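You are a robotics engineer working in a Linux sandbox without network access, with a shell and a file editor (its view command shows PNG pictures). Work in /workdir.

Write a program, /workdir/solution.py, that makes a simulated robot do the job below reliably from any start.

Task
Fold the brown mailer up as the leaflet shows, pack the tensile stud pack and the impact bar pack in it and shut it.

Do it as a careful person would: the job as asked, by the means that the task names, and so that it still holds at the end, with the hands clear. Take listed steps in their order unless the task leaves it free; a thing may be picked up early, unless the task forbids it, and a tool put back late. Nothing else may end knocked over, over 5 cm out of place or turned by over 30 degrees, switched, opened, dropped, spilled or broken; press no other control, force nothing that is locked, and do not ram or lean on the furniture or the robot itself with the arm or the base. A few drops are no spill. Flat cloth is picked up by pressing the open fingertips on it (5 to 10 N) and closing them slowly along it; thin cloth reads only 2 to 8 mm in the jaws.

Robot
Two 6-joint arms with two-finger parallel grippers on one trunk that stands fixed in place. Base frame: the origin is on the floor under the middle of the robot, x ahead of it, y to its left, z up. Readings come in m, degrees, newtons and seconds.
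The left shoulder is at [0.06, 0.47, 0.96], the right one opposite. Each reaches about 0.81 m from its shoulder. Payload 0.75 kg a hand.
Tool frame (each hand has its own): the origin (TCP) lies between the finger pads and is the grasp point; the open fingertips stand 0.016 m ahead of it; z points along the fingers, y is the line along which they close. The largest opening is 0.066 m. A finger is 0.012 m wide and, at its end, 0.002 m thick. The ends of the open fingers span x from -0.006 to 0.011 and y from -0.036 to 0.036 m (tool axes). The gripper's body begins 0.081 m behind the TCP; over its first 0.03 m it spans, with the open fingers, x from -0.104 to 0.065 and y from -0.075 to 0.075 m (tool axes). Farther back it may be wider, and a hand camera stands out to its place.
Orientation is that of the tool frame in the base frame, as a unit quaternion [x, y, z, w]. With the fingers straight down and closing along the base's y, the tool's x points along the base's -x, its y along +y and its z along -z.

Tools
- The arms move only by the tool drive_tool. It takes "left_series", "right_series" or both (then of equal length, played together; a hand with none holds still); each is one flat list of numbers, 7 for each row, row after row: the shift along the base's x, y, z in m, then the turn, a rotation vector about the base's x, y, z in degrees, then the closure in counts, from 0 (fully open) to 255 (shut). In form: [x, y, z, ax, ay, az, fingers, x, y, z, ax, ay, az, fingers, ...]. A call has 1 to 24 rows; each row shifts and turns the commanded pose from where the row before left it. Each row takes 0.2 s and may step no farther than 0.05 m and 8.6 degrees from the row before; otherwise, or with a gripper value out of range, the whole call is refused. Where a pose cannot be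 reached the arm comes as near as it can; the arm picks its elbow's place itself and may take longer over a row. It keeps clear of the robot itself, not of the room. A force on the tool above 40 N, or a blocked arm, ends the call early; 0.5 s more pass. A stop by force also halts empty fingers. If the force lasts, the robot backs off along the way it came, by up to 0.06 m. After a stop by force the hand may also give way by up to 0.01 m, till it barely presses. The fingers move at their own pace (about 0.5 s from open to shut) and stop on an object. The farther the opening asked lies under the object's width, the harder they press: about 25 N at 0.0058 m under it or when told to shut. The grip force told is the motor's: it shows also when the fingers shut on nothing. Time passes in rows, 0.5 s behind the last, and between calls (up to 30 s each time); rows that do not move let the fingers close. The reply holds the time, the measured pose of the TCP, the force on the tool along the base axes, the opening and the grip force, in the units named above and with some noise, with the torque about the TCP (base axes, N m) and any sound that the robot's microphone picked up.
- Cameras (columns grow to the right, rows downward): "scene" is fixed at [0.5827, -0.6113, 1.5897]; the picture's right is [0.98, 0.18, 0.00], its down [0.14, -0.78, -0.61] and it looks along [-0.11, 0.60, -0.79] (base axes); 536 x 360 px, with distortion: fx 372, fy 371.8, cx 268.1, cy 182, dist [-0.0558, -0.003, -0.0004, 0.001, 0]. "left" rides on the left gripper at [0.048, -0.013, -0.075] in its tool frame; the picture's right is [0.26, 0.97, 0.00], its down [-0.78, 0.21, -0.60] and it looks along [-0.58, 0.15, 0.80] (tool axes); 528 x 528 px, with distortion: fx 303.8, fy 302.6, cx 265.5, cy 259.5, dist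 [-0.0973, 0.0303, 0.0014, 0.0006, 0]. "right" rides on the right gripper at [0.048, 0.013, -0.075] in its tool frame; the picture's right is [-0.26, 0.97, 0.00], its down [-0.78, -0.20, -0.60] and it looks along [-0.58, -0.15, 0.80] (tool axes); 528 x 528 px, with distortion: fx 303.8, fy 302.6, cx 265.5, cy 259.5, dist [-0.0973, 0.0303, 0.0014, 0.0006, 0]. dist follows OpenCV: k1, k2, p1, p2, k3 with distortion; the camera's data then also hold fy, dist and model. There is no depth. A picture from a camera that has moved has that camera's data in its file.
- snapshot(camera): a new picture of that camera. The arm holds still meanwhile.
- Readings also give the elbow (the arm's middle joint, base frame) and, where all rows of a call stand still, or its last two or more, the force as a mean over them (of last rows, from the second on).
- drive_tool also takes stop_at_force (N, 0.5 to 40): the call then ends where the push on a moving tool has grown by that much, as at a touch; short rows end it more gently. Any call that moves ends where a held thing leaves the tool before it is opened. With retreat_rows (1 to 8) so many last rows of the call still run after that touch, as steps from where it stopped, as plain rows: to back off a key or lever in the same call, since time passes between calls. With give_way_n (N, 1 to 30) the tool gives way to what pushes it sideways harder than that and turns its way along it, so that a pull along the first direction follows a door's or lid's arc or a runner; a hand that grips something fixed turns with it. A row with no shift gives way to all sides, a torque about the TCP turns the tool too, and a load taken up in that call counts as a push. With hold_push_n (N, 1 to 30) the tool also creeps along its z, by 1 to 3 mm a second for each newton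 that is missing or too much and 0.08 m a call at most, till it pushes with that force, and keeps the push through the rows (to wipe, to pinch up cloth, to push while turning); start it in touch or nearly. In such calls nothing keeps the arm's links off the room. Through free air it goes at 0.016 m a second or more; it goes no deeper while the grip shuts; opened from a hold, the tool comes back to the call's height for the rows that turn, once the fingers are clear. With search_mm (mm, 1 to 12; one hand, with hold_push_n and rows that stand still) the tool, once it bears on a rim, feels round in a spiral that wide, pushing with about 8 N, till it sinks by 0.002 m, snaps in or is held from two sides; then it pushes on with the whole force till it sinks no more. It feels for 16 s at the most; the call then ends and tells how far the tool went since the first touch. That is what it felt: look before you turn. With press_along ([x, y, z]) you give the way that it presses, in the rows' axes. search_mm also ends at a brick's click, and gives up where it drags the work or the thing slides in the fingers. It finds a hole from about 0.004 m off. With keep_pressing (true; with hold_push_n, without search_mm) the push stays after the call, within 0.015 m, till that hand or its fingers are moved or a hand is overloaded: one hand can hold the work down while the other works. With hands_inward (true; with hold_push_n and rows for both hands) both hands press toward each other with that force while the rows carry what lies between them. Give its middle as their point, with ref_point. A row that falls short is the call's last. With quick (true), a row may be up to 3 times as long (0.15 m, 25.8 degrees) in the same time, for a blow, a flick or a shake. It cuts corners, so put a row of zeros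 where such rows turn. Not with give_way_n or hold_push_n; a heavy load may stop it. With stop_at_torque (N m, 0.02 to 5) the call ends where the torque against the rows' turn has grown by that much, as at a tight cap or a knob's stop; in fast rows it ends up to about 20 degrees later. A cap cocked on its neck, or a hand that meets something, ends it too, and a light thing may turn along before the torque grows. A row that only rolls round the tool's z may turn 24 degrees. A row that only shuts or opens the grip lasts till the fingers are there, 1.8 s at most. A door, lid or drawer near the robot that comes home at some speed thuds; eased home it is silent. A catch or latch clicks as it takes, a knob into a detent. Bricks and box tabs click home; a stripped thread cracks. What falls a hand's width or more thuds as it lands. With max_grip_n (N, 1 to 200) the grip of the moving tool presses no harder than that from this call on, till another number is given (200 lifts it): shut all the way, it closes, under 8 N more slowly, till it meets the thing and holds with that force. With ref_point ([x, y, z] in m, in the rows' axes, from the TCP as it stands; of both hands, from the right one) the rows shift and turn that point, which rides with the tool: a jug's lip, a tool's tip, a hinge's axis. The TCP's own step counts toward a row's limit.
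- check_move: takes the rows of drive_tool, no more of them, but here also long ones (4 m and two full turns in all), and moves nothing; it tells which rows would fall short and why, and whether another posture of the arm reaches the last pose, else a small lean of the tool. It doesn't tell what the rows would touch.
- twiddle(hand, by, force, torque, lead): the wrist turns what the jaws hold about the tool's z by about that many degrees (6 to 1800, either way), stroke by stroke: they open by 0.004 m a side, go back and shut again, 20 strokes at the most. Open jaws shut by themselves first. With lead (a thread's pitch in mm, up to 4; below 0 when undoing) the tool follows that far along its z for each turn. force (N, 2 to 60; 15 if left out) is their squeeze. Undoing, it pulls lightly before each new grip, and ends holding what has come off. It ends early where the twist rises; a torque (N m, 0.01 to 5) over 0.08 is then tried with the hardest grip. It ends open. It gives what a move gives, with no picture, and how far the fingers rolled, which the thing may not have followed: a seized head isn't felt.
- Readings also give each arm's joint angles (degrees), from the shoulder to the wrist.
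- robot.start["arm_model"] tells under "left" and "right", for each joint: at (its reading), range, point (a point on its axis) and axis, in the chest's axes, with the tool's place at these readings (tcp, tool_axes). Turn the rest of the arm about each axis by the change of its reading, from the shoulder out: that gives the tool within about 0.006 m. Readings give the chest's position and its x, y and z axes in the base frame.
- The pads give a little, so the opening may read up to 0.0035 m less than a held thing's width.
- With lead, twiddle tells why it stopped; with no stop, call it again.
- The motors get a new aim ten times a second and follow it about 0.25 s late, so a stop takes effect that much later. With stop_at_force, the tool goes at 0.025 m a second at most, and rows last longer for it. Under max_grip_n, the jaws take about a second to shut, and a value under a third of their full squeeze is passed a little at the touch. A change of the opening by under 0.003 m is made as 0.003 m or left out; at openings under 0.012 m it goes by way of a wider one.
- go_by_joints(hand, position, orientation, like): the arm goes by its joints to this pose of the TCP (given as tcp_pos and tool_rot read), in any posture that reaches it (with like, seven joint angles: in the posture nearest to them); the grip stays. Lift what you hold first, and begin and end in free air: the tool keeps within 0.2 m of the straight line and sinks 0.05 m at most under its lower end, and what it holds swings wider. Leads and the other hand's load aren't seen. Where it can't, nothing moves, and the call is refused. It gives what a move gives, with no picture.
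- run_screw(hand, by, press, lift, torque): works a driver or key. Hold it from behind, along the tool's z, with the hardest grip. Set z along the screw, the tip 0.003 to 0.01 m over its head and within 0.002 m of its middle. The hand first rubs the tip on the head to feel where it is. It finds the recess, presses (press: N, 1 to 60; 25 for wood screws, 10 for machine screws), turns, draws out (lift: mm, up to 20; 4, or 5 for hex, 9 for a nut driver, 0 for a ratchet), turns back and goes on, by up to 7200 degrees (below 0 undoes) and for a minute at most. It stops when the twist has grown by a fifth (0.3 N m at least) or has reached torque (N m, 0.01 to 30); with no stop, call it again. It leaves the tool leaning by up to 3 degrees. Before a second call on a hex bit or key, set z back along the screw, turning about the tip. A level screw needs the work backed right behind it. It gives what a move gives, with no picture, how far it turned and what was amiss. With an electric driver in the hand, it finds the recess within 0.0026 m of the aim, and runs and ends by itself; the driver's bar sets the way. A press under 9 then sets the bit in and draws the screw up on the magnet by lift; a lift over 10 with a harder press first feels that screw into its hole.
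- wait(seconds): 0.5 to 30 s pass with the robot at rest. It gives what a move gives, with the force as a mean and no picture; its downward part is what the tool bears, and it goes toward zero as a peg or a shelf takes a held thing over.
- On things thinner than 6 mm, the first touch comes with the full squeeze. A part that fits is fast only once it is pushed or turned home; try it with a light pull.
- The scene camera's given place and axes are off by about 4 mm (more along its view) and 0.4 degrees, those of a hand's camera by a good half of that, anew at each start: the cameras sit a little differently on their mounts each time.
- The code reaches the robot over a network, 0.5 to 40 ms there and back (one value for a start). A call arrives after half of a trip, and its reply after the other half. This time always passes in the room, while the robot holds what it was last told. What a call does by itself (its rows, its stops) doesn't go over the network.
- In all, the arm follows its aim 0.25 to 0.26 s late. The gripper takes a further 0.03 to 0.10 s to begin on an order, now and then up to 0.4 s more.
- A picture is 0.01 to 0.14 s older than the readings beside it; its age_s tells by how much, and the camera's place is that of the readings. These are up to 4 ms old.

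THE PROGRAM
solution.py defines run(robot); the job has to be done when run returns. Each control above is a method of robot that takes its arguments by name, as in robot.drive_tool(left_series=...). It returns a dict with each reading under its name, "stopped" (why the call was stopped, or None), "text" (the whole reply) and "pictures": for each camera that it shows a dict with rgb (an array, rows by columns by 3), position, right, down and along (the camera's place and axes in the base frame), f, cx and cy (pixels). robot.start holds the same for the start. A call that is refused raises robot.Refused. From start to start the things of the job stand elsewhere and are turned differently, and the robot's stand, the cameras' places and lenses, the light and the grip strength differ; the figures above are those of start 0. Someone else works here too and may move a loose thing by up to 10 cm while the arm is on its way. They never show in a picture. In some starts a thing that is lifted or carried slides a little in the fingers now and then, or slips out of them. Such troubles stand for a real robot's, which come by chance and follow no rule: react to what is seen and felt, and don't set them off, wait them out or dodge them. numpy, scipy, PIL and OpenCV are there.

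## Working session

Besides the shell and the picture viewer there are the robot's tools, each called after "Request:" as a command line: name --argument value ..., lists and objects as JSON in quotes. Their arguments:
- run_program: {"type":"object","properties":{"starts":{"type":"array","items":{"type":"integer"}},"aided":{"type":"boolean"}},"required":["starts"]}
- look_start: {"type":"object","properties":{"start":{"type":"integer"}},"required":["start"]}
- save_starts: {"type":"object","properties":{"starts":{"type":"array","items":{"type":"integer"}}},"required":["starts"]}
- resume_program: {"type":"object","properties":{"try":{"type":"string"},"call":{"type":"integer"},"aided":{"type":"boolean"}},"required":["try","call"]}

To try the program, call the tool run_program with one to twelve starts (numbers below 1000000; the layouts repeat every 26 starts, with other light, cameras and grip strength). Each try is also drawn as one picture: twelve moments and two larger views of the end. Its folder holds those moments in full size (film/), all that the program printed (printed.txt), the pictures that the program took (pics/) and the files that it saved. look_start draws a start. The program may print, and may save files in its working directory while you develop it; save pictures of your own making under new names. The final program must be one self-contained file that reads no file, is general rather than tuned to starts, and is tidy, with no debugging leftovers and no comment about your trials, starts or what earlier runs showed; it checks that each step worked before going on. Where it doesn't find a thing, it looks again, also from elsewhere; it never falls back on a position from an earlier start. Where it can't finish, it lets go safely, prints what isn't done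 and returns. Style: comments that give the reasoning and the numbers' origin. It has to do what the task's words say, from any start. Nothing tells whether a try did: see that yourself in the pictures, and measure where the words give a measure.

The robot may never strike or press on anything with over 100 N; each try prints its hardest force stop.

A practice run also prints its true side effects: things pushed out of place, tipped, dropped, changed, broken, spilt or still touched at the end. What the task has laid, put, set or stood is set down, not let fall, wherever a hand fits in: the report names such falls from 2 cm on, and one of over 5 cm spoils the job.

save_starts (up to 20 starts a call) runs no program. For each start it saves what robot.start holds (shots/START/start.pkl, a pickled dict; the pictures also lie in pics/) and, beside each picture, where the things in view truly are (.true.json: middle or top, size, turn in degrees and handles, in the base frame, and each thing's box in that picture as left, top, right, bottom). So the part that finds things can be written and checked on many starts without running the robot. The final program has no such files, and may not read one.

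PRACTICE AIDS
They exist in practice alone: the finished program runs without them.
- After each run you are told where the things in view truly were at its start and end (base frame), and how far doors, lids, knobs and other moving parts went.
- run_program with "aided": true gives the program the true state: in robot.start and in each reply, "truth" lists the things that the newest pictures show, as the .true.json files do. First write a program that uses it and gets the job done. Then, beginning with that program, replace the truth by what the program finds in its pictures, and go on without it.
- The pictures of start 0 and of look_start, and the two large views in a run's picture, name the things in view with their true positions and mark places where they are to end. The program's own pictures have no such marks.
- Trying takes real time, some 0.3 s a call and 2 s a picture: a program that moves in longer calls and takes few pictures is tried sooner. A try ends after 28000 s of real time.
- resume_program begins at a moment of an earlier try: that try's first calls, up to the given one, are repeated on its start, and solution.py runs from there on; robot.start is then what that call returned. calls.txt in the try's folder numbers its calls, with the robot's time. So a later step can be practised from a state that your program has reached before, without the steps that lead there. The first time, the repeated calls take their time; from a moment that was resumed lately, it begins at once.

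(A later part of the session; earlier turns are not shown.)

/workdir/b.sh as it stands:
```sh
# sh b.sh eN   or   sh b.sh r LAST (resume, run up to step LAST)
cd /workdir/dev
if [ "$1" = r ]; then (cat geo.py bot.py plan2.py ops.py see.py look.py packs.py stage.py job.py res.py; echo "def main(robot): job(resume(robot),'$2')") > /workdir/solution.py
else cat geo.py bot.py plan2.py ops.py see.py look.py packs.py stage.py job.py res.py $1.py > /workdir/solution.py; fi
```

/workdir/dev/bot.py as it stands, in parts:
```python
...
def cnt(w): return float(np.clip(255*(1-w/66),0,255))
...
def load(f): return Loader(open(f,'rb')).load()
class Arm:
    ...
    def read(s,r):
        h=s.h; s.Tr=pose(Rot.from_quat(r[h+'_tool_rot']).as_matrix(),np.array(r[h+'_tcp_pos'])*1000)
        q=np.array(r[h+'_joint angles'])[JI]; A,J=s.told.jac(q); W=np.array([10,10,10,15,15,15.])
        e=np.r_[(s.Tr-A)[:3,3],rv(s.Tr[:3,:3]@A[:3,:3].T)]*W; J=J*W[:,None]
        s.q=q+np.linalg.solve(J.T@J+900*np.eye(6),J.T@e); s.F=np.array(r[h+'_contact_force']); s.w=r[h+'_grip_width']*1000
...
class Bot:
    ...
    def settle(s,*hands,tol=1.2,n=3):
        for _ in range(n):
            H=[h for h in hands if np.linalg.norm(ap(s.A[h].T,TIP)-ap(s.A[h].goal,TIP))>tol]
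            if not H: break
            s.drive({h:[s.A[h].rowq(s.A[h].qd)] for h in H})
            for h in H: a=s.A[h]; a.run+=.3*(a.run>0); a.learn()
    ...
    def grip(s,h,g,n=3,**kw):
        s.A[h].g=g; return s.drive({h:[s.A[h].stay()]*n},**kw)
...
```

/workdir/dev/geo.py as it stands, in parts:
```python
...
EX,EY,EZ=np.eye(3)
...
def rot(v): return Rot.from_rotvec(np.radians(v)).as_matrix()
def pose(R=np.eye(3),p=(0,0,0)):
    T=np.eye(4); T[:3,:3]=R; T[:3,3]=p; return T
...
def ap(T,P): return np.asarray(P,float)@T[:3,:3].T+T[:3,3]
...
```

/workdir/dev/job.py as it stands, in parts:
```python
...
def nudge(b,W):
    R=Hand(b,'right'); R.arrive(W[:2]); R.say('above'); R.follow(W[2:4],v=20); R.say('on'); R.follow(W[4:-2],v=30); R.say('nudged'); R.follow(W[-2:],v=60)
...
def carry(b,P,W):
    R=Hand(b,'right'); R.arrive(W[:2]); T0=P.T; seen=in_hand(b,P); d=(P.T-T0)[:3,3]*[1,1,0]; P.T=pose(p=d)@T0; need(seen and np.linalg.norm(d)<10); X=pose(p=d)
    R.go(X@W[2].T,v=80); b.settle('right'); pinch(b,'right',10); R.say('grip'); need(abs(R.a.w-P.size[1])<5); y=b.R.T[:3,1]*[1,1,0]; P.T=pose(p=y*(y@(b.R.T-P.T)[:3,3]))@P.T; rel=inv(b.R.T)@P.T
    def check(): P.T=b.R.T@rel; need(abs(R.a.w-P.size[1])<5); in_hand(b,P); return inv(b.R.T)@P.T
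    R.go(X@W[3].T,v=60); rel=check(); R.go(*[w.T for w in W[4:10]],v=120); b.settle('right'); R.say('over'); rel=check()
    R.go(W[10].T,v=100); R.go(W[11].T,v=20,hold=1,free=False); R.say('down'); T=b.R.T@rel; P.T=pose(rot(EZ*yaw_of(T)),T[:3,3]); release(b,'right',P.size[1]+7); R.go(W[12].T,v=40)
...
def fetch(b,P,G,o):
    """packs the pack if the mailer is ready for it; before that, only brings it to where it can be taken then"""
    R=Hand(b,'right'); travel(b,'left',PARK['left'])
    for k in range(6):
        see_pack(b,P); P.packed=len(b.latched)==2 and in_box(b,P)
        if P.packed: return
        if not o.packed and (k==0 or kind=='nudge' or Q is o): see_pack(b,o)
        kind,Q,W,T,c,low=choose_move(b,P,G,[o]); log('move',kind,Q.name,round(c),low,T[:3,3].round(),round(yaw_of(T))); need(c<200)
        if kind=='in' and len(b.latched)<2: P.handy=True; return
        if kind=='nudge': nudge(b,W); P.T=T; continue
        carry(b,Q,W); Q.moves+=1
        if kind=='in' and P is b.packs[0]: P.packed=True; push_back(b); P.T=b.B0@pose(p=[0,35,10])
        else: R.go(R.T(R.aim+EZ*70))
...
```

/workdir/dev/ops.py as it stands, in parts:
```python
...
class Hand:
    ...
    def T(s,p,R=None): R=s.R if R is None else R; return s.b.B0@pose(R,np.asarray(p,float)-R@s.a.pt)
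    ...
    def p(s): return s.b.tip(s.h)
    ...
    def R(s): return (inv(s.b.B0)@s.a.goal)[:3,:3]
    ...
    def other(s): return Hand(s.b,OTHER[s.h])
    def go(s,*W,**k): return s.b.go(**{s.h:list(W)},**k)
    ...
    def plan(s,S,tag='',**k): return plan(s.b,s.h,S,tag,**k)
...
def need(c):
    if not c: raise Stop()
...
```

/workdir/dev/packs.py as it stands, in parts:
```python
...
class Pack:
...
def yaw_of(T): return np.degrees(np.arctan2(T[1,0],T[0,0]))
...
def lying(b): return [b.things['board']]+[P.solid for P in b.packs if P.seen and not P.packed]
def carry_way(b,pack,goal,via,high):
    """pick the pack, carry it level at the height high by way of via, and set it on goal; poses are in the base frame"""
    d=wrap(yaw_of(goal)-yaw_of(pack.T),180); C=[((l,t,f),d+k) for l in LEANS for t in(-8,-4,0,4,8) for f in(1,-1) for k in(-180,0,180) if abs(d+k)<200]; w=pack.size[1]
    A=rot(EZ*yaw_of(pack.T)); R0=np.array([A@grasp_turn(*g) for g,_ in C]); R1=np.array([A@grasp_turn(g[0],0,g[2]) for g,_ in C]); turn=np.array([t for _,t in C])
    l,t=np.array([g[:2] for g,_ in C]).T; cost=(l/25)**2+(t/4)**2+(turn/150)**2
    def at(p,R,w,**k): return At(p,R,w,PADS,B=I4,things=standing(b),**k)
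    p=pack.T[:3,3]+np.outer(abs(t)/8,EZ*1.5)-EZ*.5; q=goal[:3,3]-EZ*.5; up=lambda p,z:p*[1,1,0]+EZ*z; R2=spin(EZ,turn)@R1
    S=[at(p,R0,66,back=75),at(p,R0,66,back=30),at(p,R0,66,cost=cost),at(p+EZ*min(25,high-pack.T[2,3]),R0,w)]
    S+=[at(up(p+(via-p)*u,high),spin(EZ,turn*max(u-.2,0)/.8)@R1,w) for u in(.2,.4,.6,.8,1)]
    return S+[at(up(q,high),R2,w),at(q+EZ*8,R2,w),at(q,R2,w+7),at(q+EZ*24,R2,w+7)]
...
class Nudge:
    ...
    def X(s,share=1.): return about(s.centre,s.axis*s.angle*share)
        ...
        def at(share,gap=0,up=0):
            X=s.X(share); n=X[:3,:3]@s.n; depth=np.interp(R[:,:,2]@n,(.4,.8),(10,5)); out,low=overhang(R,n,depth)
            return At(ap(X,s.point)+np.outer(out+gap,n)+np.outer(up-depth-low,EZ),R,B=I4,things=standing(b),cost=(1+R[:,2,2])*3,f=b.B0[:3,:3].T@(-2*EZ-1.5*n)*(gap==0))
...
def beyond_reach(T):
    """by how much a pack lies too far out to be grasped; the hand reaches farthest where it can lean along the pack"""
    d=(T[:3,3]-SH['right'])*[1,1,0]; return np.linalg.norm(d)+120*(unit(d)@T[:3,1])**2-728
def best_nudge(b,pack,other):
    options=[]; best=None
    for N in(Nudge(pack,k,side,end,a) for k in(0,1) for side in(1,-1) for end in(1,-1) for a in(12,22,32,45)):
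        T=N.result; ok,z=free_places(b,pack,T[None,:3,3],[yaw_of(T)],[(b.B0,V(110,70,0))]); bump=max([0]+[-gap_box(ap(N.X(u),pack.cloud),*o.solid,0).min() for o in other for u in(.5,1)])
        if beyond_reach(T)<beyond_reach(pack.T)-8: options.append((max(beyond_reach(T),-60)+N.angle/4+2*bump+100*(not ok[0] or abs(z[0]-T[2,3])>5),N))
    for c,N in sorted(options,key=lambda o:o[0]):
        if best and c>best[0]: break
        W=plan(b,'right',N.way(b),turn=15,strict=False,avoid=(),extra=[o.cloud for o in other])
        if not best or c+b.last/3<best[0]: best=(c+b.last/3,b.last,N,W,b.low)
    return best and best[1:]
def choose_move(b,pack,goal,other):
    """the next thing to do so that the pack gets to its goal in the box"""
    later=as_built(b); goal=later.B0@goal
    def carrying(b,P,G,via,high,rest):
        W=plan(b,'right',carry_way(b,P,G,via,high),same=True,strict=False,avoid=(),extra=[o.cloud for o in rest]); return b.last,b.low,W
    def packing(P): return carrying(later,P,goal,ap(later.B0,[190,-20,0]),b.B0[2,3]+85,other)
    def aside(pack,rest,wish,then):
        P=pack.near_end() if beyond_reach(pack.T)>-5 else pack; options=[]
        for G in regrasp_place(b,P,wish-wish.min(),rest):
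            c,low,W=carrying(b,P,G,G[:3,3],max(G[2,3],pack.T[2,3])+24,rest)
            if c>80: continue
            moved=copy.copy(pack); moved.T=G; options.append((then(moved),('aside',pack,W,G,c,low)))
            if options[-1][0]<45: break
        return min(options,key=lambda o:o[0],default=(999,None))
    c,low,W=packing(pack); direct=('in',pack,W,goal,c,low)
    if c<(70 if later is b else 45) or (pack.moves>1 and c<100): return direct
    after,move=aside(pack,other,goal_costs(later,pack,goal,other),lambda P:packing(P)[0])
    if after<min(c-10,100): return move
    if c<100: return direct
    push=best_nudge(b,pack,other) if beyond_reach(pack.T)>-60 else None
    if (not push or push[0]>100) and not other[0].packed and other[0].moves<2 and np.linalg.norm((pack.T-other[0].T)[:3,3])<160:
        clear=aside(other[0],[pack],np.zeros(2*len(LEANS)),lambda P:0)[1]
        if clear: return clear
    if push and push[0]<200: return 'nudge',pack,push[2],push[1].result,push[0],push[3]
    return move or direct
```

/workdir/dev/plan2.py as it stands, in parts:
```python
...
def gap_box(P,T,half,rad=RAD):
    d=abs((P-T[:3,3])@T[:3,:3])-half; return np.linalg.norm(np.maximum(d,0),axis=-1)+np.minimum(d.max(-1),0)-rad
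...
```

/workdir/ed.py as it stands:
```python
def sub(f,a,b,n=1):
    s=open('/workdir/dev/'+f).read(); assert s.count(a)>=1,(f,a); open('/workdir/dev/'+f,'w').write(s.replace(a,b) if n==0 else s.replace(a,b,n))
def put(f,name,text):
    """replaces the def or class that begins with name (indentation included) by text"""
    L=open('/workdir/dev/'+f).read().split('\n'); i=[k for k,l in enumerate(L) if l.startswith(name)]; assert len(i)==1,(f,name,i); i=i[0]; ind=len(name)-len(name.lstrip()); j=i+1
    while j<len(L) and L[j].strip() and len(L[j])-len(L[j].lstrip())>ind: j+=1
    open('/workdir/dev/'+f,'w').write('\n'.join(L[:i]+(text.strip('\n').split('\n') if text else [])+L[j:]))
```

```bash
cd /workdir && cat > /tmp/ed3.py <<'E'
exec(open('/workdir/ed.py').read())
sub('packs.py',"def carry_way(b,pack,goal,via,high):",'''def finger_room(pack,other):
    """the least room beside the middle of the pack's long sides"""
    P=ap(pack.T,[(x,s*pack.size[1]/2,0) for x in(-12,0,12) for s in(1,-1)]); return min([99]+[gap_box(P,o.T,o.size/2+EZ*99,0).min() for o in other if not o.packed])
def carry_way(b,pack,goal,via,high,gape=66):''')
sub('packs.py',"at(p,R0,66,cost=cost),","at(p,R0,gape,cost=cost),")
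sub('packs.py',"""        W=plan(b,'right',carry_way(b,P,G,via,high),same=True,strict=False,avoid=(),extra=[o.cloud for o in rest]); return b.last,b.low,W
    def packing(P): return carrying(later,P,goal,ap(later.B0,[190,-20,0]),b.B0[2,3]+85,other)""",
"""        room=finger_room(P,rest); W=plan(b,'right',carry_way(b,P,G,via,high,66 if room>25 else P.size[1]+10),same=True,strict=False,avoid=(),extra=[o.cloud for o in rest]); return b.last+200*(room<10),b.low,W
    def packing(P): return carrying(later,P,goal,ap(later.B0,[190,-20,0]),b.B0[2,3]+85,other if later is b or pack is b.packs[0] else [])""")
sub('packs.py',"""    options=[]; best=None
    for N in(Nudge""","""    options=[]; best=None
    def trouble(T):
        moved=copy.copy(pack); moved.T=T; return max(beyond_reach(T),-60)+sum(3*max(24-finger_room(p,[q]),0) for o in other if not o.packed for p,q in((moved,o),(o,moved)))
    for N in(Nudge""")
sub('packs.py',"if beyond_reach(T)<beyond_reach(pack.T)-8: options.append((max(beyond_reach(T),-60)+N.angle/4","if trouble(T)<trouble(pack.T)-8: options.append((trouble(T)+N.angle/4")
sub('packs.py',"""    push=best_nudge(b,pack,other) if beyond_reach(pack.T)>-60 else None
""","""    crowded=finger_room(pack,other)<10; push=best_nudge(b,pack,other) if crowded or beyond_reach(pack.T)>-60 else None
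    if crowded: push=min(filter(None,(push,best_nudge(b,other[0],[pack]))),key=lambda p:p[0],default=None)
""")
sub('packs.py',"return 'nudge',pack,push[2]","return 'nudge',push[1].pack,push[2]")
sub('job.py',"if kind=='nudge': nudge(b,W); P.T=T; continue","if kind=='nudge': nudge(b,W); Q.T=T; continue")
sub('job.py',"    R.go(X@W[2].T,v=80); b.settle('right'); pinch","    if W[2].w<66: b.grip('right',cnt(W[2].w),2)\n    R.go(X@W[2].T,v=80); b.settle('right'); need(np.linalg.norm((R.a.T-R.a.goal)[:3,3])<7); pinch")
E
python3 /tmp/ed3.py && cat dev/off.py && cat > /tmp/a.py <<'E'
exec(open('/workdir/dev/off.py').read())
import glob
def bb(f):
    b=Bot.__new__(Bot); vars(b).update(load(f)); return b
F=sorted(glob.glob(f'/workdir/runs/100_start72/state_*.pkl'),key=lambda f:int(f.split('_')[-1][:-4]))
G=[pose(p=[0,-5,10]),pose(rot(EZ*90),[30,-19,10])]
for f in F[1:4]:
  for i in(1,0):
    b=bb(f); t=time.time()
    for k in range(5):
        P,o=b.packs[i],b.packs[1-i]; kind,Q,W,T,c,low=choose_move(b,P,G[i],[o]); print(f[-8:],P.name[:3],kind,Q.name[:3],round(c),low,Q.T[:2,3].round(),round(yaw_of(Q.T)),'->',T[:2,3].round(),round(yaw_of(T)),'room',round(finger_room(P,[o])),round(time.time()-t))
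        if kind=='in': break
        Q.T=T; Q.moves+=kind!='nudge'
E
OMP_NUM_THREADS=1 python3 /tmp/a.py
```

```text
# offline helper: b = Bot on a saved start without a robot
import sys,pickle,json,os,time,numpy as np
os.makedirs('/tmp/dry',exist_ok=True); os.chdir('/tmp/dry')
for f in('geo','bot','plan2','ops','see','look','packs','stage','job'): exec(open(f'/workdir/dev/{f}.py').read())
def log(*a): print(*a)
class Fake: pass
def bot(n=4):
    r=Fake(); r.start=pickle.load(open(f'/workdir/shots/{n}/start.pkl','rb')); b=Bot(r); b.ang={n:0. for n in HINGES}
    for h,a in b.A.items(): a.qd=Reach(a.ch)(PARK[h][None])[0][0]
    return b
def show(W):
    for w in W:
        z=-w.R[:,2]; print('   ',w.p.round(),'lean',round(np.degrees(np.arccos(z[2]))),'az',round(np.degrees(np.arctan2(z[1],z[0]))),'camx',w.R[:,0].round(1),'q',w.q.round(),w.low)
def truth(n):
    T={t['name']:t for t in json.load(open(f'/workdir/shots/{n}/pics/000_scene.true.json'))['things']}; m=T['brown mailer']
    return place(m['centre'][0]*1000,m['centre'][1]*1000,m['yaw']),[np.array(T[k]['centre'])*1000 for k in('tensile stud pack','impact bar pack')],T
def cost(b,h,S,**k): plan(b,h,S,'',avoid=(),strict=False,**k); return round(b.last)
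def world(b,n):
    B,packs,T=truth(n); b.B0=B; surroundings(b,pickle.load(open('/workdir/dev/mats.pkl','rb'))[n%26],pose(rot(EZ*T['tensile stud pack']['yaw']),[*np.mean(packs,0)[:2],752])); return B,packs,T
e_95.pkl imp nudge imp 12 {} [ 593. -103.] 138 -> [555. -80.] 160 room 51 1
e_95.pkl imp aside imp 8 {} [555. -80.] 160 -> [ 600. -280.] 60 room 40 1
e_95.pkl imp in imp 7 {'finger': 4, 'body': 11} [ 600. -280.] 60 -> [362.  19.] 5 room 43 1
e_95.pkl ten in ten 29 {'finger': 4, 'body': 0} [ 529. -175.] 138 -> [373.  51.] -85 room 51 0
_135.pkl imp in imp 31 {'body': 5} [ 562. -145.] 155 -> [362.  19.] 5 room 4 0
_135.pkl ten nudge ten 0 {} [ 525. -181.] 142 -> [ 517. -195.] 154 room 1 3
_135.pkl ten in ten 31 {'finger': 4, 'body': 2} [ 517. -195.] 154 -> [373.  51.] -85 room 19 3
_164.pkl imp nudge ten 1 {} [ 552. -159.] 145 -> [ 540. -186.] 167 room 5 2
_164.pkl imp aside imp 15 {'reach': 14, 'limit': 7} [ 582. -118.] 147 -> [ 600. -280.] 40 room 28 3
_164.pkl imp in imp 7 {'finger': 4, 'body': 11} [ 600. -280.] 40 -> [362.  19.] 5 room 35 3
_164.pkl ten nudge ten 1 {} [ 552. -159.] 145 -> [ 540. -186.] 167 room 5 2
_164.pkl ten in ten 32 {'finger': 4, 'body': 2} [ 540. -186.] 167 -> [373.  51.] -85 room 32 2
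```

```bash
cd /workdir && sh b.sh e50 && python3 -c "import ast;ast.parse(open('solution.py').read())"
```

```text
(no output)
```

Request:
run_program --starts '[78,83,85,90,91,92,94,96,97,99,100,101]' --aided true

```text
start 78: the program ran to its end; ended at 1244 s after 673 calls; force stops 0; side effects: none; picture: runs/107_start78/film.png
truly, at the start (base frame, m): brown mailer middle [0.348, 0.115, 0.741], turned -66.0 degrees; tensile stud pack middle [0.628, -0.234, 0.756], turned 173.0 degrees; brown mailer inside top [0.351, 0.117, 0.743], turned -66.0 degrees; impact bar pack middle [0.639, -0.139, 0.756], turned 173.0 degrees; brown mailer back wall middle [0.431, 0.152, 0.741], turned to -0.0 degrees (shut 90.0, open 0.0); brown mailer left back ear middle [0.38, 0.263, 0.741], turned to 0.0 degrees (shut 90.0, open 0.0); brown mailer left outer wall middle [0.296, 0.232, 0.741], turned to 0.0 degrees (shut 90.0, open 0.0); brown mailer lid middle [0.513, 0.188, 0.741], turned to -0.0 degrees (shut 90.0, open 0.0); brown mailer left wall top middle [0.283, 0.262, 0.741], turned to 0.0 degrees (shut 90.0, open 0.0); brown mailer left lid wing middle [0.47, 0.288, 0.741], turned to 0.0 degrees (shut 90.0, open 0.0); brown mailer front wall middle [0.265, 0.079, 0.741], turned to 0.0 degrees (shut 90.0, open 0.0); brown mailer left inner wall middle [0.269, 0.292, 0.741], turned to 0.0 degrees (shut 90.0, open 0.0); brown mailer right back ear middle [0.479, 0.04, 0.741], turned to 0.0 degrees (shut 90.0, open 0.0); brown mailer left front ear middle [0.216, 0.191, 0.741], turned to -0.0 degrees (shut 90.0, open 0.0); brown mailer right outer wall middle [0.399, -0.002, 0.741], turned to 0.0 degrees (shut 90.0, open 0.0); brown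 mailer right lid wing middle [0.558, 0.089, 0.741], turned to 0.0 degrees (shut 90.0, open 0.0)
truly, at the end (base frame, m): brown mailer middle [0.364, 0.032, 0.741], turned -82.0 degrees; tensile stud pack middle [0.628, -0.234, 0.756], turned 173.0 degrees; brown mailer inside top [0.368, 0.032, 0.743], turned -82.0 degrees; impact bar pack middle [0.524, -0.144, 0.748], turned -81.0 degrees; brown mailer left lid wing middle [0.435, 0.152, 0.857], turned to 1.2 degrees (shut 90.0, open 0.0); brown mailer right lid wing middle [0.467, -0.063, 0.856], turned to -0.0 degrees (shut 90.0, open 0.0); brown mailer right wall top middle [0.378, -0.062, 0.801], turned to 80.1 degrees (shut 90.0, open 0.0); brown mailer left inner wall middle [0.348, 0.143, 0.813], turned to 28.9 degrees (shut 90.0, open 0.0); brown mailer left wall top middle [0.345, 0.165, 0.791], turned to 57.9 degrees (shut 90.0, open 0.0); brown mailer right front ear middle [0.343, -0.067, 0.771], turned to 89.5 degrees (shut 90.0, open 0.0); brown mailer right outer wall middle [0.378, -0.066, 0.771], turned to 89.6 degrees (shut 90.0, open 0.0); brown mailer right inner wall middle [0.377, -0.059, 0.773], turned to 99.1 degrees (shut 90.0, open 0.0); brown mailer right back ear middle [0.413, -0.057, 0.771], turned to 89.5 degrees (shut 90.0, open 0.0); brown mailer left outer wall middle [0.347, 0.148, 0.764], turned to 50.7 degrees (shut 90.0, open 0.0); brown mailer left back ear middle [0.385, 0.131, 0.771], turned to 89.2 degrees (shut 90.0, open 0.0); brown mailer left front ear middle [0.316, 0.121, 0.771], turned to 89.2 degrees (shut 90.0, open 0.0)
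truly, parts that move: brown mailer back wall turns from 90 (shut) to 0 (open) degrees: -0 at the start, -0 to 146 on the way, 88.2 at the end; brown mailer left back ear turns from 90 (shut) to 0 (open) degrees: 0 at the start, -26.5 to 153.3 on the way, 89.2 at the end; brown mailer left outer wall turns from 90 (shut) to 0 (open) degrees: 0 at the start, 0 to 90.5 on the way, 50.7 at the end; brown mailer lid turns from 90 (shut) to 0 (open) degrees: -0 at the start, -45.7 to 13 on the way, -22.4 at the end; brown mailer left wall top turns from 90 (shut) to 0 (open) degrees: 0 at the start, 0 to 98.3 on the way, 57.9 at the end; brown mailer left lid wing turns from 90 (shut) to 0 (open) degrees: 0 at the start, 0 to 7.3 on the way, 1.2 at the end; brown mailer front wall turns from 90 (shut) to 0 (open) degrees: 0 at the start, 0 to 145.5 on the way, 88.2 at the end; brown mailer left inner wall turns from 90 (shut) to 0 (open) degrees: 0 at the start, -0.1 to 53.7 on the way, 28.9 at the end

start 83: the program ran to its end; ended at 227 s after 101 calls; force stops 0; side effects: none; picture: runs/107_start83/film.png
truly, at the start (base frame, m): brown mailer middle [0.304, 0.164, 0.741], turned -47.0 degrees; tensile stud pack middle [0.616, -0.078, 0.756], turned -97.0 degrees; brown mailer inside top [0.307, 0.167, 0.743], turned -47.0 degrees; impact bar pack middle [0.521, -0.067, 0.756], turned -97.0 degrees; brown mailer back wall middle [0.37, 0.227, 0.741], turned to -0.0 degrees (shut 90.0, open 0.0); brown mailer lid middle [0.435, 0.288, 0.741], turned to -0.0 degrees (shut 90.0, open 0.0); brown mailer right back ear middle [0.454, 0.137, 0.741], turned to 0.0 degrees (shut 90.0, open 0.0); brown mailer left back ear middle [0.285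, 0.314, 0.741], turned to 0.0 degrees (shut 90.0, open 0.0); brown mailer right lid wing middle [0.511, 0.21, 0.741], turned to 0.0 degrees (shut 90.0, open 0.0); brown mailer left lid wing middle [0.361, 0.368, 0.741], turned to 0.0 degrees (shut 90.0, open 0.0); brown mailer tuck flap middle [0.497, 0.347, 0.741], turned to -0.0 degrees (shut 90.0, open 0.0); brown mailer right outer wall middle [0.392, 0.071, 0.741], turned to 0.0 degrees (shut 90.0, open 0.0); brown mailer left outer wall middle [0.216, 0.257, 0.741], turned to 0.0 degrees (shut 90.0, open 0.0); brown mailer right wall top middle [0.415, 0.047, 0.741], turned to 0.0 degrees (shut 90.0, open 0.0); brown mailer front wall middle [0.239, 0.101, 0.741], turned to 0.0 degrees (shut 90.0, open 0.0); brown mailer left wall top middle [0.194, 0.281, 0.741], turned to 0.0 degrees (shut 90.0, open 0.0)
truly, at the end (base frame, m): brown mailer middle [0.304, 0.164, 0.741], turned -47.0 degrees; tensile stud pack middle [0.616, -0.078, 0.756], turned -97.0 degrees; brown mailer inside top [0.307, 0.167, 0.743], turned -47.0 degrees; impact bar pack middle [0.521, -0.067, 0.756], turned -97.0 degrees; dispatch board middle [0.568, -0.072, 0.744], turned -97.0 degrees; blue t-shirt middle [0.88, 0.055, 0.79], its own corners (two of the hem, then the upper outer ends) [[0.842, 0.152, 0.746], [0.851, 0.118, 0.745], [0.784, 0.095, 0.774], [0.794, 0.103, 0.748]], the middle of its top edge [0.905, 0.0, 0.825], 12% lying open; laundry tub middle [0.879, 0.047, 0.78], turned -45.0 degrees; brown mailer left back ear middle [0.285, 0.314, 0.741], turned to 0.0 degrees (shut 90.0, open 0.0); brown mailer left lid wing middle [0.361, 0.368, 0.741], turned to 0.0 degrees (shut 90.0, open 0.0); brown mailer back wall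 middle [0.37, 0.227, 0.741], turned to -0.0 degrees (shut 90.0, open 0.0); brown mailer right inner wall middle [0.437, 0.024, 0.741], turned to 0.0 degrees (shut 90.0, open 0.0); brown mailer lid middle [0.435, 0.288, 0.741], turned to -0.0 degrees (shut 90.0, open 0.0); brown mailer left outer wall middle [0.216, 0.257, 0.741], turned to 0.0 degrees (shut 90.0, open 0.0); brown mailer left wall top middle [0.194, 0.281, 0.741], turned to 0.0 degrees (shut 90.0, open 0.0); brown mailer right wall top middle [0.415, 0.047, 0.741], turned to 0.0 degrees (shut 90.0, open 0.0); brown mailer left inner wall middle [0.171, 0.304, 0.741], turned to 0.0 degrees (shut 90.0, open 0.0)
truly, parts that move: brown mailer back wall turns from 90 (shut) to 0 (open) degrees: -0 at the start, -0 to -0 on the way, -0 at the end; brown mailer lid turns from 90 (shut) to 0 (open) degrees: -0 at the start, -0 to -0 on the way, -0 at the end; brown mailer right back ear turns from 90 (shut) to 0 (open) degrees: 0 at the start, 0 to 0 on the way, 0 at the end; brown mailer left back ear turns from 90 (shut) to 0 (open) degrees: 0 at the start, 0 to 0 on the way, 0 at the end; brown mailer right lid wing turns from 90 (shut) to 0 (open) degrees: 0 at the start, 0 to 0 on the way, 0 at the end; brown mailer left lid wing turns from 90 (shut) to 0 (open) degrees: 0 at the start, 0 to 0 on the way, 0 at the end; brown mailer tuck flap turns from 90 (shut) to 0 (open) degrees: -0 at the start, -0 to -0 on the way, -0 at the end; brown mailer right outer wall turns from 90 (shut) to 0 (open) degrees: 0 at the start, 0 to 0 on the way, 0 at the end

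start 85: the program ran to its end; ended at 1515 s after 771 calls; force stops 0; side effects: none; picture: runs/107_start85/film.png
truly, at the start (base frame, m): brown mailer middle [0.298, 0.138, 0.741], turned -23.0 degrees; tensile stud pack middle [0.596, -0.137, 0.756], turned -166.0 degrees; brown mailer inside top [0.299, 0.142, 0.743], turned -23.0 degrees; impact bar pack middle [0.573, -0.044, 0.756], turned -166.0 degrees; brown mailer back wall middle [0.333, 0.222, 0.741], turned to -0.0 degrees (shut 90.0, open 0.0); brown mailer front wall middle [0.262, 0.054, 0.741], turned to 0.0 degrees (shut 90.0, open 0.0); brown mailer right outer wall middle [0.416, 0.088, 0.741], turned to 0.0 degrees (shut 90.0, open 0.0); brown mailer right back ear middle [0.445, 0.173, 0.741], turned to 0.0 degrees (shut 90.0, open 0.0); brown mailer left back ear middle [0.22, 0.268, 0.741], turned to 0.0 degrees (shut 90.0, open 0.0); brown mailer left outer wall middle [0.18, 0.188, 0.741], turned to 0.0 degrees (shut 90.0, open 0.0); brown mailer lid middle [0.368, 0.304, 0.741], turned to -0.0 degrees (shut 90.0, open 0.0); brown mailer right wall top middle [0.446, 0.075, 0.741], turned to 0.0 degrees (shut 90.0, open 0.0); brown mailer right front ear middle [0.375, 0.008, 0.741], turned to -0.0 degrees (shut 90.0, open 0.0); brown mailer left front ear middle [0.15, 0.103, 0.741], turned to -0.0 degrees (shut 90.0, open 0.0); brown mailer right lid wing middle [0.469, 0.263, 0.741], turned to 0.0 degrees (shut 90.0, open 0.0); brown mailer left lid wing middle [0.268, 0.348, 0.741], turned to 0.0 degrees (shut 90.0, open 0.0)
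truly, at the end (base frame, m): brown mailer middle [0.369, 0.074, 0.741], turned -85.0 degrees; brown mailer right wall top middle [0.377, -0.021, 0.801], turned to 80.2 degrees (shut 90.0, open 0.0); brown mailer right outer wall middle [0.378, -0.024, 0.771], turned to 89.6 degrees (shut 90.0, open 0.0); brown mailer left wall top middle [0.361, 0.169, 0.801], turned to 80.6 degrees (shut 90.0, open 0.0); brown mailer right inner wall middle [0.377, -0.017, 0.773], turned to 99.0 degrees (shut 90.0, open 0.0); dispatch board middle [0.584, -0.09, 0.744], turned -166.0 degrees; brown mailer left lid wing middle [0.361, 0.161, 0.776], turned to 89.0 degrees (shut 90.0, open 0.0); brown mailer left outer wall middle [0.361, 0.172, 0.771], turned to 89.6 degrees (shut 90.0, open 0.0); brown mailer left inner wall middle [0.361, 0.165, 0.773], turned to 98.6 degrees (shut 90.0, open 0.0); brown mailer lid middle [0.369, 0.074, 0.798], turned to 91.0 degrees (shut 90.0, open 0.0); brown mailer back wall middle [0.43, 0.079, 0.771], turned to 91.2 degrees (shut 90.0, open 0.0); brown mailer tuck flap middle [0.31, 0.069, 0.77], turned to 88.6 degrees (shut 90.0, open 0.0); brown mailer front wall middle [0.307, 0.069, 0.771], turned to 89.2 degrees (shut 90.0, open 0.0); mailer leaflet middle [0.57, 0.499, 0.873], turned -34.0 degrees
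truly, parts that move: brown mailer back wall turns from 90 (shut) to 0 (open) degrees: -0 at the start, -0 to 147 on the way, 91.2 at the end; brown mailer front wall turns from 90 (shut) to 0 (open) degrees: 0 at the start, 0 to 141.1 on the way, 89.2 at the end; brown mailer right outer wall turns from 90 (shut) to 0 (open) degrees: 0 at the start, 0 to 90.5 on the way, 89.6 at the end; brown mailer right back ear turns from 90 (shut) to 0 (open) degrees: 0 at the start, -27.9 to 150 on the way, 89.6 at the end; brown mailer left back ear turns from 90 (shut) to 0 (open) degrees: 0 at the start, -27.9 to 153.8 on the way, 89.6 at the end; brown mailer left outer wall turns from 90 (shut) to 0 (open) degrees: 0 at the start, 0 to 90.3 on the way, 89.6 at the end; brown mailer lid turns from 90 (shut) to 0 (open) degrees: -0 at the start, -47.1 to 91 on the way, 91 at the end; brown mailer right wall top turns from 90 (shut) to 0 (open) degrees: 0 at the start, 0 to 98.1 on the way, 80.2 at the end

start 90: the program ran to its end; ended at 1370 s after 699 calls; force stops 0; side effects: none; picture: runs/107_start90/film.png
truly, at the start (base frame, m): brown mailer middle [0.276, 0.062, 0.741], turned -38.0 degrees; tensile stud pack middle [0.641, -0.17, 0.756], turned -107.0 degrees; brown mailer inside top [0.279, 0.066, 0.743], turned -38.0 degrees; impact bar pack middle [0.549, -0.141, 0.756], turned -107.0 degrees; brown mailer back wall middle [0.332, 0.135, 0.741], turned to -0.0 degrees (shut 90.0, open 0.0); brown mailer lid middle [0.386, 0.205, 0.741], turned to -0.0 degrees (shut 90.0, open 0.0); brown mailer left back ear middle [0.234, 0.208, 0.741], turned to 0.0 degrees (shut 90.0, open 0.0); brown mailer right back ear middle [0.428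, 0.059, 0.741], turned to 0.0 degrees (shut 90.0, open 0.0); brown mailer left lid wing middle [0.301, 0.273, 0.741], turned to 0.0 degrees (shut 90.0, open 0.0); brown mailer right lid wing middle [0.473, 0.14, 0.741], turned to 0.0 degrees (shut 90.0, open 0.0); brown mailer left outer wall middle [0.175, 0.141, 0.741], turned to 0.0 degrees (shut 90.0, open 0.0); brown mailer right outer wall middle [0.377, -0.016, 0.741], turned to 0.0 degrees (shut 90.0, open 0.0); brown mailer front wall middle [0.221, -0.009, 0.741], turned to 0.0 degrees (shut 90.0, open 0.0); brown mailer right wall top middle [0.403, -0.036, 0.741], turned to 0.0 degrees (shut 90.0, open 0.0); brown mailer tuck flap middle [0.439, 0.273, 0.741], turned to -0.0 degrees (shut 90.0, open 0.0); brown mailer right inner wall middle [0.429, -0.056, 0.741], turned to 0.0 degrees (shut 90.0, open 0.0)
truly, at the end (base frame, m): brown mailer right wall top middle [0.385, -0.018, 0.801], turned to 80.4 degrees (shut 90.0, open 0.0); brown mailer right outer wall middle [0.385, -0.021, 0.771], turned to 89.6 degrees (shut 90.0, open 0.0); brown mailer left wall top middle [0.363, 0.171, 0.801], turned to 80.4 degrees (shut 90.0, open 0.0); brown mailer right lid wing middle [0.384, -0.01, 0.776], turned to 89.0 degrees (shut 90.0, open 0.0); brown mailer right inner wall middle [0.384, -0.014, 0.773], turned to 98.8 degrees (shut 90.0, open 0.0); brown mailer left lid wing middle [0.364, 0.164, 0.776], turned to 89.0 degrees (shut 90.0, open 0.0); brown mailer left outer wall middle [0.362, 0.175, 0.771], turned to 89.6 degrees (shut 90.0, open 0.0); brown mailer left inner wall middle [0.363, 0.168, 0.773], turned to 98.8 degrees (shut 90.0, open 0.0); brown mailer lid middle [0.374, 0.077, 0.798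], turned to 91.0 degrees (shut 90.0, open 0.0); brown mailer front wall middle [0.312, 0.07, 0.771], turned to 89.2 degrees (shut 90.0, open 0.0); brown mailer tuck flap middle [0.315, 0.07, 0.77], turned to 88.6 degrees (shut 90.0, open 0.0); brown mailer back wall middle [0.434, 0.084, 0.771], turned to 91.2 degrees (shut 90.0, open 0.0); mailer leaflet middle [0.647, 0.425, 0.873], turned -55.0 degrees; dispatch board middle [0.595, -0.155, 0.744], turned -107.0 degrees
truly, parts that move: brown mailer back wall turns from 90 (shut) to 0 (open) degrees: -0 at the start, -0 to 147.6 on the way, 91.2 at the end; brown mailer lid turns from 90 (shut) to 0 (open) degrees: -0 at the start, -46.1 to 91 on the way, 91 at the end; brown mailer left back ear turns from 90 (shut) to 0 (open) degrees: 0 at the start, -30.9 to 154 on the way, 89.6 at the end; brown mailer right back ear turns from 90 (shut) to 0 (open) degrees: 0 at the start, -30.9 to 151.9 on the way, 89.6 at the end; brown mailer left lid wing turns from 90 (shut) to 0 (open) degrees: 0 at the start, -12.2 to 91.9 on the way, 89 at the end; brown mailer right lid wing turns from 90 (shut) to 0 (open) degrees: 0 at the start, 0 to 93.2 on the way, 89 at the end; brown mailer left outer wall turns from 90 (shut) to 0 (open) degrees: 0 at the start, 0 to 90.5 on the way, 89.6 at the end; brown mailer right outer wall turns from 90 (shut) to 0 (open) degrees: 0 at the start, 0 to 90.4 on the way, 89.6 at the end

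start 91: the program ran to its end; ended at 1488 s after 775 calls; force stops 0; side effects: none; picture: runs/107_start91/film.png
truly, at the start (base frame, m): brown mailer middle [0.283, 0.095, 0.741], turned -68.0 degrees; tensile stud pack middle [0.502, -0.128, 0.756], turned 26.0 degrees; brown mailer inside top [0.287, 0.097, 0.743], turned -68.0 degrees; impact bar pack middle [0.545, -0.214, 0.756], turned 26.0 degrees; brown mailer right inner wall middle [0.355, -0.084, 0.741], turned to 0.0 degrees (shut 90.0, open 0.0); brown mailer right wall top middle [0.343, -0.054, 0.741], turned to 0.0 degrees (shut 90.0, open 0.0); brown mailer right outer wall middle [0.331, -0.024, 0.741], turned to 0.0 degrees (shut 90.0, open 0.0); brown mailer right front ear middle [0.245, -0.052, 0.741], turned to -0.0 degrees (shut 90.0, open 0.0); brown mailer right back ear middle [0.412, 0.015, 0.741], turned to 0.0 degrees (shut 90.0, open 0.0); brown mailer front wall middle [0.199, 0.061, 0.741], turned to 0.0 degrees (shut 90.0, open 0.0); brown mailer back wall middle [0.367, 0.129, 0.741], turned to -0.0 degrees (shut 90.0, open 0.0); dispatch board middle [0.523, -0.171, 0.744], turned 26.0 degrees; brown mailer left outer wall middle [0.235, 0.214, 0.741], turned to 0.0 degrees (shut 90.0, open 0.0); brown mailer left front ear middle [0.154, 0.175, 0.741], turned to -0.0 degrees (shut 90.0, open 0.0); brown mailer left back ear middle [0.32, 0.242, 0.741], turned to 0.0 degrees (shut 90.0, open 0.0); brown mailer left wall top middle [0.223, 0.244, 0.741], turned to 0.0 degrees (shut 90.0, open 0.0)
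truly, at the end (base frame, m): brown mailer middle [0.368, 0.045, 0.741], turned -84.0 degrees; brown mailer right wall top middle [0.377, -0.05, 0.801], turned to 80.7 degrees (shut 90.0, open 0.0); brown mailer left wall top middle [0.359, 0.14, 0.801], turned to 80.2 degrees (shut 90.0, open 0.0); brown mailer right outer wall middle [0.378, -0.053, 0.771], turned to 89.6 degrees (shut 90.0, open 0.0); brown mailer right lid wing middle [0.377, -0.042, 0.776], turned to 88.9 degrees (shut 90.0, open 0.0); brown mailer right inner wall middle [0.377, -0.046, 0.773], turned to 98.5 degrees (shut 90.0, open 0.0); brown mailer left outer wall middle [0.359, 0.143, 0.771], turned to 89.6 degrees (shut 90.0, open 0.0); brown mailer left lid wing middle [0.359, 0.132, 0.776], turned to 89.0 degrees (shut 90.0, open 0.0); brown mailer left inner wall middle [0.359, 0.136, 0.773], turned to 99.0 degrees (shut 90.0, open 0.0); brown mailer lid middle [0.368, 0.045, 0.798], turned to 90.9 degrees (shut 90.0, open 0.0); brown mailer front wall middle [0.307, 0.039, 0.771], turned to 89.1 degrees (shut 90.0, open 0.0); brown mailer tuck flap middle [0.31, 0.039, 0.77], turned to 88.6 degrees (shut 90.0, open 0.0); brown mailer back wall middle [0.429, 0.051, 0.771], turned to 91.3 degrees (shut 90.0, open 0.0); dispatch board middle [0.523, -0.171, 0.744], turned 26.0 degrees; mailer leaflet middle [0.63, 0.436, 0.873], turned -42.0 degrees
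truly, parts that move: brown mailer right inner wall turns from 90 (shut) to 0 (open) degrees: 0 at the start, 0 to 110.1 on the way, 98.5 at the end; brown mailer right wall top turns from 90 (shut) to 0 (open) degrees: 0 at the start, -1.6 to 98 on the way, 80.7 at the end; brown mailer right outer wall turns from 90 (shut) to 0 (open) degrees: 0 at the start, 0 to 90.5 on the way, 89.6 at the end; brown mailer right front ear turns from 90 (shut) to 0 (open) degrees: -0 at the start, -17.7 to 151.1 on the way, 89.5 at the end; brown mailer right back ear turns from 90 (shut) to 0 (open) degrees: 0 at the start, -22.4 to 151.6 on the way, 89.6 at the end; brown mailer front wall turns from 90 (shut) to 0 (open) degrees: 0 at the start, 0 to 142.8 on the way, 89.1 at the end; brown mailer back wall turns from 90 (shut) to 0 (open) degrees: -0 at the start, -0 to 144.7 on the way, 91.3 at the end; brown mailer left outer wall turns from 90 (shut) to 0 (open) degrees: 0 at the start, 0 to 90.5 on the way, 89.6 at the end

start 92: the program ran to its end; ended at 1450 s after 771 calls; force stops 0; side effects: none; picture: runs/107_start92/film.png
truly, at the start (base frame, m): brown mailer middle [0.352, 0.089, 0.741], turned -40.0 degrees; tensile stud pack middle [0.612, -0.082, 0.756], turned 30.0 degrees; brown mailer inside top [0.355, 0.092, 0.743], turned -40.0 degrees; impact bar pack middle [0.661, -0.165, 0.756], turned 30.0 degrees; brown mailer back wall middle [0.41, 0.159, 0.741], turned to -0.0 degrees (shut 90.0, open 0.0); brown mailer left outer wall middle [0.254, 0.171, 0.741], turned to 0.0 degrees (shut 90.0, open 0.0); brown mailer front wall middle [0.294, 0.019, 0.741], turned to 0.0 degrees (shut 90.0, open 0.0); brown mailer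 left back ear middle [0.315, 0.236, 0.741], turned to 0.0 degrees (shut 90.0, open 0.0); brown mailer left wall top middle [0.228, 0.192, 0.741], turned to 0.0 degrees (shut 90.0, open 0.0); brown mailer left front ear middle [0.201, 0.098, 0.741], turned to -0.0 degrees (shut 90.0, open 0.0); brown mailer right outer wall middle [0.451, 0.007, 0.741], turned to 0.0 degrees (shut 90.0, open 0.0); brown mailer left inner wall middle [0.203, 0.212, 0.741], turned to 0.0 degrees (shut 90.0, open 0.0); brown mailer lid middle [0.467, 0.228, 0.741], turned to -0.0 degrees (shut 90.0, open 0.0); brown mailer right back ear middle [0.503, 0.08, 0.741], turned to 0.0 degrees (shut 90.0, open 0.0); brown mailer right front ear middle [0.389, -0.058, 0.741], turned to -0.0 degrees (shut 90.0, open 0.0); brown mailer left lid wing middle [0.384, 0.298, 0.741], turned to 0.0 degrees (shut 90.0, open 0.0)
truly, at the end (base frame, m): brown mailer right wall top middle [0.406, -0.035, 0.801], turned to 80.7 degrees (shut 90.0, open 0.0); brown mailer right outer wall middle [0.407, -0.038, 0.771], turned to 89.6 degrees (shut 90.0, open 0.0); brown mailer right lid wing middle [0.405, -0.027, 0.776], turned to 88.9 degrees (shut 90.0, open 0.0); brown mailer left wall top middle [0.379, 0.153, 0.801], turned to 80.1 degrees (shut 90.0, open 0.0); brown mailer right inner wall middle [0.406, -0.031, 0.773], turned to 98.5 degrees (shut 90.0, open 0.0); brown mailer left lid wing middle [0.38, 0.146, 0.776], turned to 89.0 degrees (shut 90.0, open 0.0); brown mailer left outer wall middle [0.378, 0.157, 0.771], turned to 89.6 degrees (shut 90.0, open 0.0); brown mailer left inner wall middle [0.379, 0.15, 0.773], turned to 99.1 degrees (shut 90.0, open 0.0); brown mailer lid middle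 [0.393, 0.059, 0.798], turned to 91.0 degrees (shut 90.0, open 0.0); brown mailer front wall middle [0.331, 0.05, 0.771], turned to 89.2 degrees (shut 90.0, open 0.0); brown mailer tuck flap middle [0.334, 0.051, 0.77], turned to 88.5 degrees (shut 90.0, open 0.0); brown mailer back wall middle [0.453, 0.068, 0.771], turned to 91.2 degrees (shut 90.0, open 0.0); mailer leaflet middle [0.632, 0.461, 0.873], turned -48.0 degrees; dispatch board middle [0.637, -0.122, 0.744], turned 31.0 degrees
truly, parts that move: brown mailer back wall turns from 90 (shut) to 0 (open) degrees: -0 at the start, -0 to 146.5 on the way, 91.2 at the end; brown mailer left outer wall turns from 90 (shut) to 0 (open) degrees: 0 at the start, 0 to 90.4 on the way, 89.6 at the end; brown mailer front wall turns from 90 (shut) to 0 (open) degrees: 0 at the start, 0 to 144.5 on the way, 89.2 at the end; brown mailer left back ear turns from 90 (shut) to 0 (open) degrees: 0 at the start, -27.9 to 151.8 on the way, 89.6 at the end; brown mailer left wall top turns from 90 (shut) to 0 (open) degrees: 0 at the start, 0 to 98.2 on the way, 80.1 at the end; brown mailer left front ear turns from 90 (shut) to 0 (open) degrees: -0 at the start, -21.9 to 157.4 on the way, 89.5 at the end; brown mailer right outer wall turns from 90 (shut) to 0 (open) degrees: 0 at the start, 0 to 90.4 on the way, 89.6 at the end; brown mailer left inner wall turns from 90 (shut) to 0 (open) degrees: 0 at the start, 0 to 109 on the way, 99.1 at the end

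start 94: the program ran to its end; ended at 1611 s after 826 calls; force stops 0; side effects: none; picture: runs/107_start94/film.png
truly, at the start (base frame, m): brown mailer middle [0.27, 0.146, 0.741], turned -34.0 degrees; tensile stud pack middle [0.482, -0.089, 0.756], turned 135.0 degrees; brown mailer inside top [0.272, 0.15, 0.743], turned -34.0 degrees; impact bar pack middle [0.55, -0.02, 0.756], turned 135.0 degrees; brown mailer back wall middle [0.321, 0.222, 0.741], turned to -0.0 degrees (shut 90.0, open 0.0); brown mailer lid middle [0.371, 0.295, 0.741], turned to -0.0 degrees (shut 90.0, open 0.0); brown mailer right back ear middle [0.421, 0.152, 0.741], turned to 0.0 degrees (shut 90.0, open 0.0); brown mailer right lid wing middle [0.462, 0.235, 0.741], turned to 0.0 degrees (shut 90.0, open 0.0); brown mailer right outer wall middle [0.376, 0.074, 0.741], turned to 0.0 degrees (shut 90.0, open 0.0); brown mailer left back ear middle [0.219, 0.289, 0.741], turned to 0.0 degrees (shut 90.0, open 0.0); brown mailer left lid wing middle [0.282, 0.358, 0.741], turned to 0.0 degrees (shut 90.0, open 0.0); brown mailer tuck flap middle [0.419, 0.366, 0.741], turned to -0.0 degrees (shut 90.0, open 0.0); brown mailer right wall top middle [0.403, 0.056, 0.741], turned to 0.0 degrees (shut 90.0, open 0.0); brown mailer left outer wall middle [0.164, 0.218, 0.741], turned to 0.0 degrees (shut 90.0, open 0.0); brown mailer right inner wall middle [0.43, 0.038, 0.741], turned to 0.0 degrees (shut 90.0, open 0.0); brown mailer front wall middle [0.219, 0.071, 0.741], turned to 0.0 degrees (shut 90.0, open 0.0)
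truly, at the end (base frame, m): brown mailer middle [0.367, 0.049, 0.741], turned -86.0 degrees; brown mailer right wall top middle [0.375, -0.046, 0.801], turned to 80.5 degrees (shut 90.0, open 0.0); brown mailer left wall top middle [0.36, 0.144, 0.801], turned to 80.1 degrees (shut 90.0, open 0.0); brown mailer right outer wall middle [0.375, -0.049, 0.771], turned to 89.6 degrees (shut 90.0, open 0.0); brown mailer right inner wall middle [0.374, -0.042, 0.773], turned to 98.7 degrees (shut 90.0, open 0.0); brown mailer left outer wall middle [0.36, 0.147, 0.771], turned to 89.6 degrees (shut 90.0, open 0.0); brown mailer left lid wing middle [0.361, 0.136, 0.776], turned to 89.0 degrees (shut 90.0, open 0.0); brown mailer left inner wall middle [0.36, 0.14, 0.773], turned to 99.1 degrees (shut 90.0, open 0.0); dispatch board middle [0.545, -0.061, 0.744], turned 130.0 degrees; brown mailer lid middle [0.368, 0.049, 0.798], turned to 91.0 degrees (shut 90.0, open 0.0); brown mailer back wall middle [0.428, 0.054, 0.771], turned to 91.2 degrees (shut 90.0, open 0.0); brown mailer front wall middle [0.306, 0.044, 0.771], turned to 89.2 degrees (shut 90.0, open 0.0); mailer leaflet middle [0.582, 0.541, 0.873], turned -27.0 degrees
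truly, parts that move: brown mailer back wall turns from 90 (shut) to 0 (open) degrees: -0 at the start, -0 to 146.6 on the way, 91.2 at the end; brown mailer lid turns from 90 (shut) to 0 (open) degrees: -0 at the start, -43.5 to 91 on the way, 91 at the end; brown mailer right back ear turns from 90 (shut) to 0 (open) degrees: 0 at the start, -27.9 to 152.6 on the way, 89.6 at the end; brown mailer right lid wing turns from 90 (shut) to 0 (open) degrees: 0 at the start, -5.2 to 90.6 on the way, 89 at the end; brown mailer right outer wall turns from 90 (shut) to 0 (open) degrees: 0 at the start, 0 to 91.3 on the way, 89.6 at the end; brown mailer left back ear turns from 90 (shut) to 0 (open) degrees: 0 at the start, -31.4 to 151.4 on the way, 89.6 at the end; brown mailer left lid wing turns from 90 (shut) to 0 (open) degrees: 0 at the start, -29.6 to 89.8 on the way, 89 at the end; brown mailer tuck flap turns from 90 (shut) to 0 (open) degrees: -0 at the start, -0 to 117.7 on the way, 88.5 at the end

start 96: the program ran to its end; ended at 473 s after 286 calls; force stops 0; side effects: sp mailer is still touched; picture: runs/107_start96/film.png
truly, at the start (base frame, m): brown mailer middle [0.246, 0.156, 0.741], turned -45.0 degrees; tensile stud pack middle [0.561, -0.071, 0.756], turned -127.0 degrees; brown mailer inside top [0.249, 0.159, 0.743], turned -45.0 degrees; impact bar pack middle [0.484, -0.013, 0.756], turned -127.0 degrees; brown mailer tuck flap middle [0.434, 0.345, 0.741], turned to -0.0 degrees (shut 90.0, open 0.0); brown mailer right inner wall middle [0.383, 0.02, 0.741], turned to 0.0 degrees (shut 90.0, open 0.0); brown mailer right wall top middle [0.36, 0.043, 0.741], turned to 0.0 degrees (shut 90.0, open 0.0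); brown mailer lid middle [0.373, 0.284, 0.741], turned to -0.0 degrees (shut 90.0, open 0.0); brown mailer right front ear middle [0.27, 0.006, 0.741], turned to -0.0 degrees (shut 90.0, open 0.0); brown mailer right lid wing middle [0.451, 0.208, 0.741], turned to 0.0 degrees (shut 90.0, open 0.0); brown mailer right outer wall middle [0.337, 0.066, 0.741], turned to 0.0 degrees (shut 90.0, open 0.0); mailer leaflet middle [0.574, 0.489, 0.873], turned -33.0 degrees; brown mailer back wall middle [0.31, 0.221, 0.741], turned to -0.0 degrees (shut 90.0, open 0.0); brown mailer left lid wing middle [0.297, 0.362, 0.741], turned to 0.0 degrees (shut 90.0, open 0.0); dispatch board middle [0.523, -0.042, 0.744], turned -127.0 degrees; brown mailer right back ear middle [0.396, 0.134, 0.741], turned to 0.0 degrees (shut 90.0, open 0.0)
truly, at the end (base frame, m): brown mailer middle [0.237, 0.085, 0.741], turned -59.0 degrees; tensile stud pack middle [0.6, -0.206, 0.748], turned -120.0 degrees; brown mailer inside top [0.24, 0.087, 0.743], turned -59.0 degrees; impact bar pack middle [0.519, -0.207, 0.748], turned -120.0 degrees; brown mailer front wall middle [0.159, 0.039, 0.746], turned to 9.2 degrees (shut 90.0, open 0.0); brown mailer right front ear middle [0.223, -0.066, 0.746], turned to 0.0 degrees (shut 90.0, open 0.0); brown mailer right outer wall middle [0.303, -0.025, 0.742], turned to 0.0 degrees (shut 90.0, open 0.0); brown mailer right wall top middle [0.319, -0.053, 0.742], turned to 0.5 degrees (shut 90.0, open 0.0); brown mailer back wall middle [0.315, 0.132, 0.742], turned to -0.0 degrees (shut 90.0, open 0.0); brown mailer right inner wall middle [0.336, -0.081, 0.742], turned to -0.0 degrees (shut 90.0, open 0.0); brown mailer right back ear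 middle [0.377, 0.026, 0.742], turned to 0.0 degrees (shut 90.0, open 0.0); brown mailer left outer wall middle [0.171, 0.195, 0.742], turned to 0.0 degrees (shut 90.0, open 0.0); brown mailer left wall top middle [0.154, 0.223, 0.742], turned to 0.1 degrees (shut 90.0, open 0.0); brown mailer left back ear middle [0.251, 0.236, 0.742], turned to 0.0 degrees (shut 90.0, open 0.0); brown mailer lid middle [0.392, 0.178, 0.741], turned to 0.0 degrees (shut 90.0, open 0.0); brown mailer left inner wall middle [0.138, 0.251, 0.742], turned to -0.0 degrees (shut 90.0, open 0.0)
truly, parts that move: brown mailer tuck flap turns from 90 (shut) to 0 (open) degrees: -0 at the start, -0 to -0 on the way, 0 at the end; brown mailer right inner wall turns from 90 (shut) to 0 (open) degrees: 0 at the start, 0 to 0 on the way, -0 at the end; brown mailer right wall top turns from 90 (shut) to 0 (open) degrees: 0 at the start, 0 to 0.8 on the way, 0.5 at the end; brown mailer lid turns from 90 (shut) to 0 (open) degrees: -0 at the start, -0 to -0 on the way, 0 at the end; brown mailer right front ear turns from 90 (shut) to 0 (open) degrees: -0 at the start, -0 to -0 on the way, 0 at the end; brown mailer right lid wing turns from 90 (shut) to 0 (open) degrees: 0 at the start, 0 to 0 on the way, 0 at the end; brown mailer right outer wall turns from 90 (shut) to 0 (open) degrees: 0 at the start, 0 to 0 on the way, 0 at the end; brown mailer back wall turns from 90 (shut) to 0 (open) degrees: -0 at the start, -0 to -0 on the way, -0 at the end

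start 97: the program ran to its end; ended at 1655 s after 877 calls; force stops 0; side effects: none; picture: runs/107_start97/film.png
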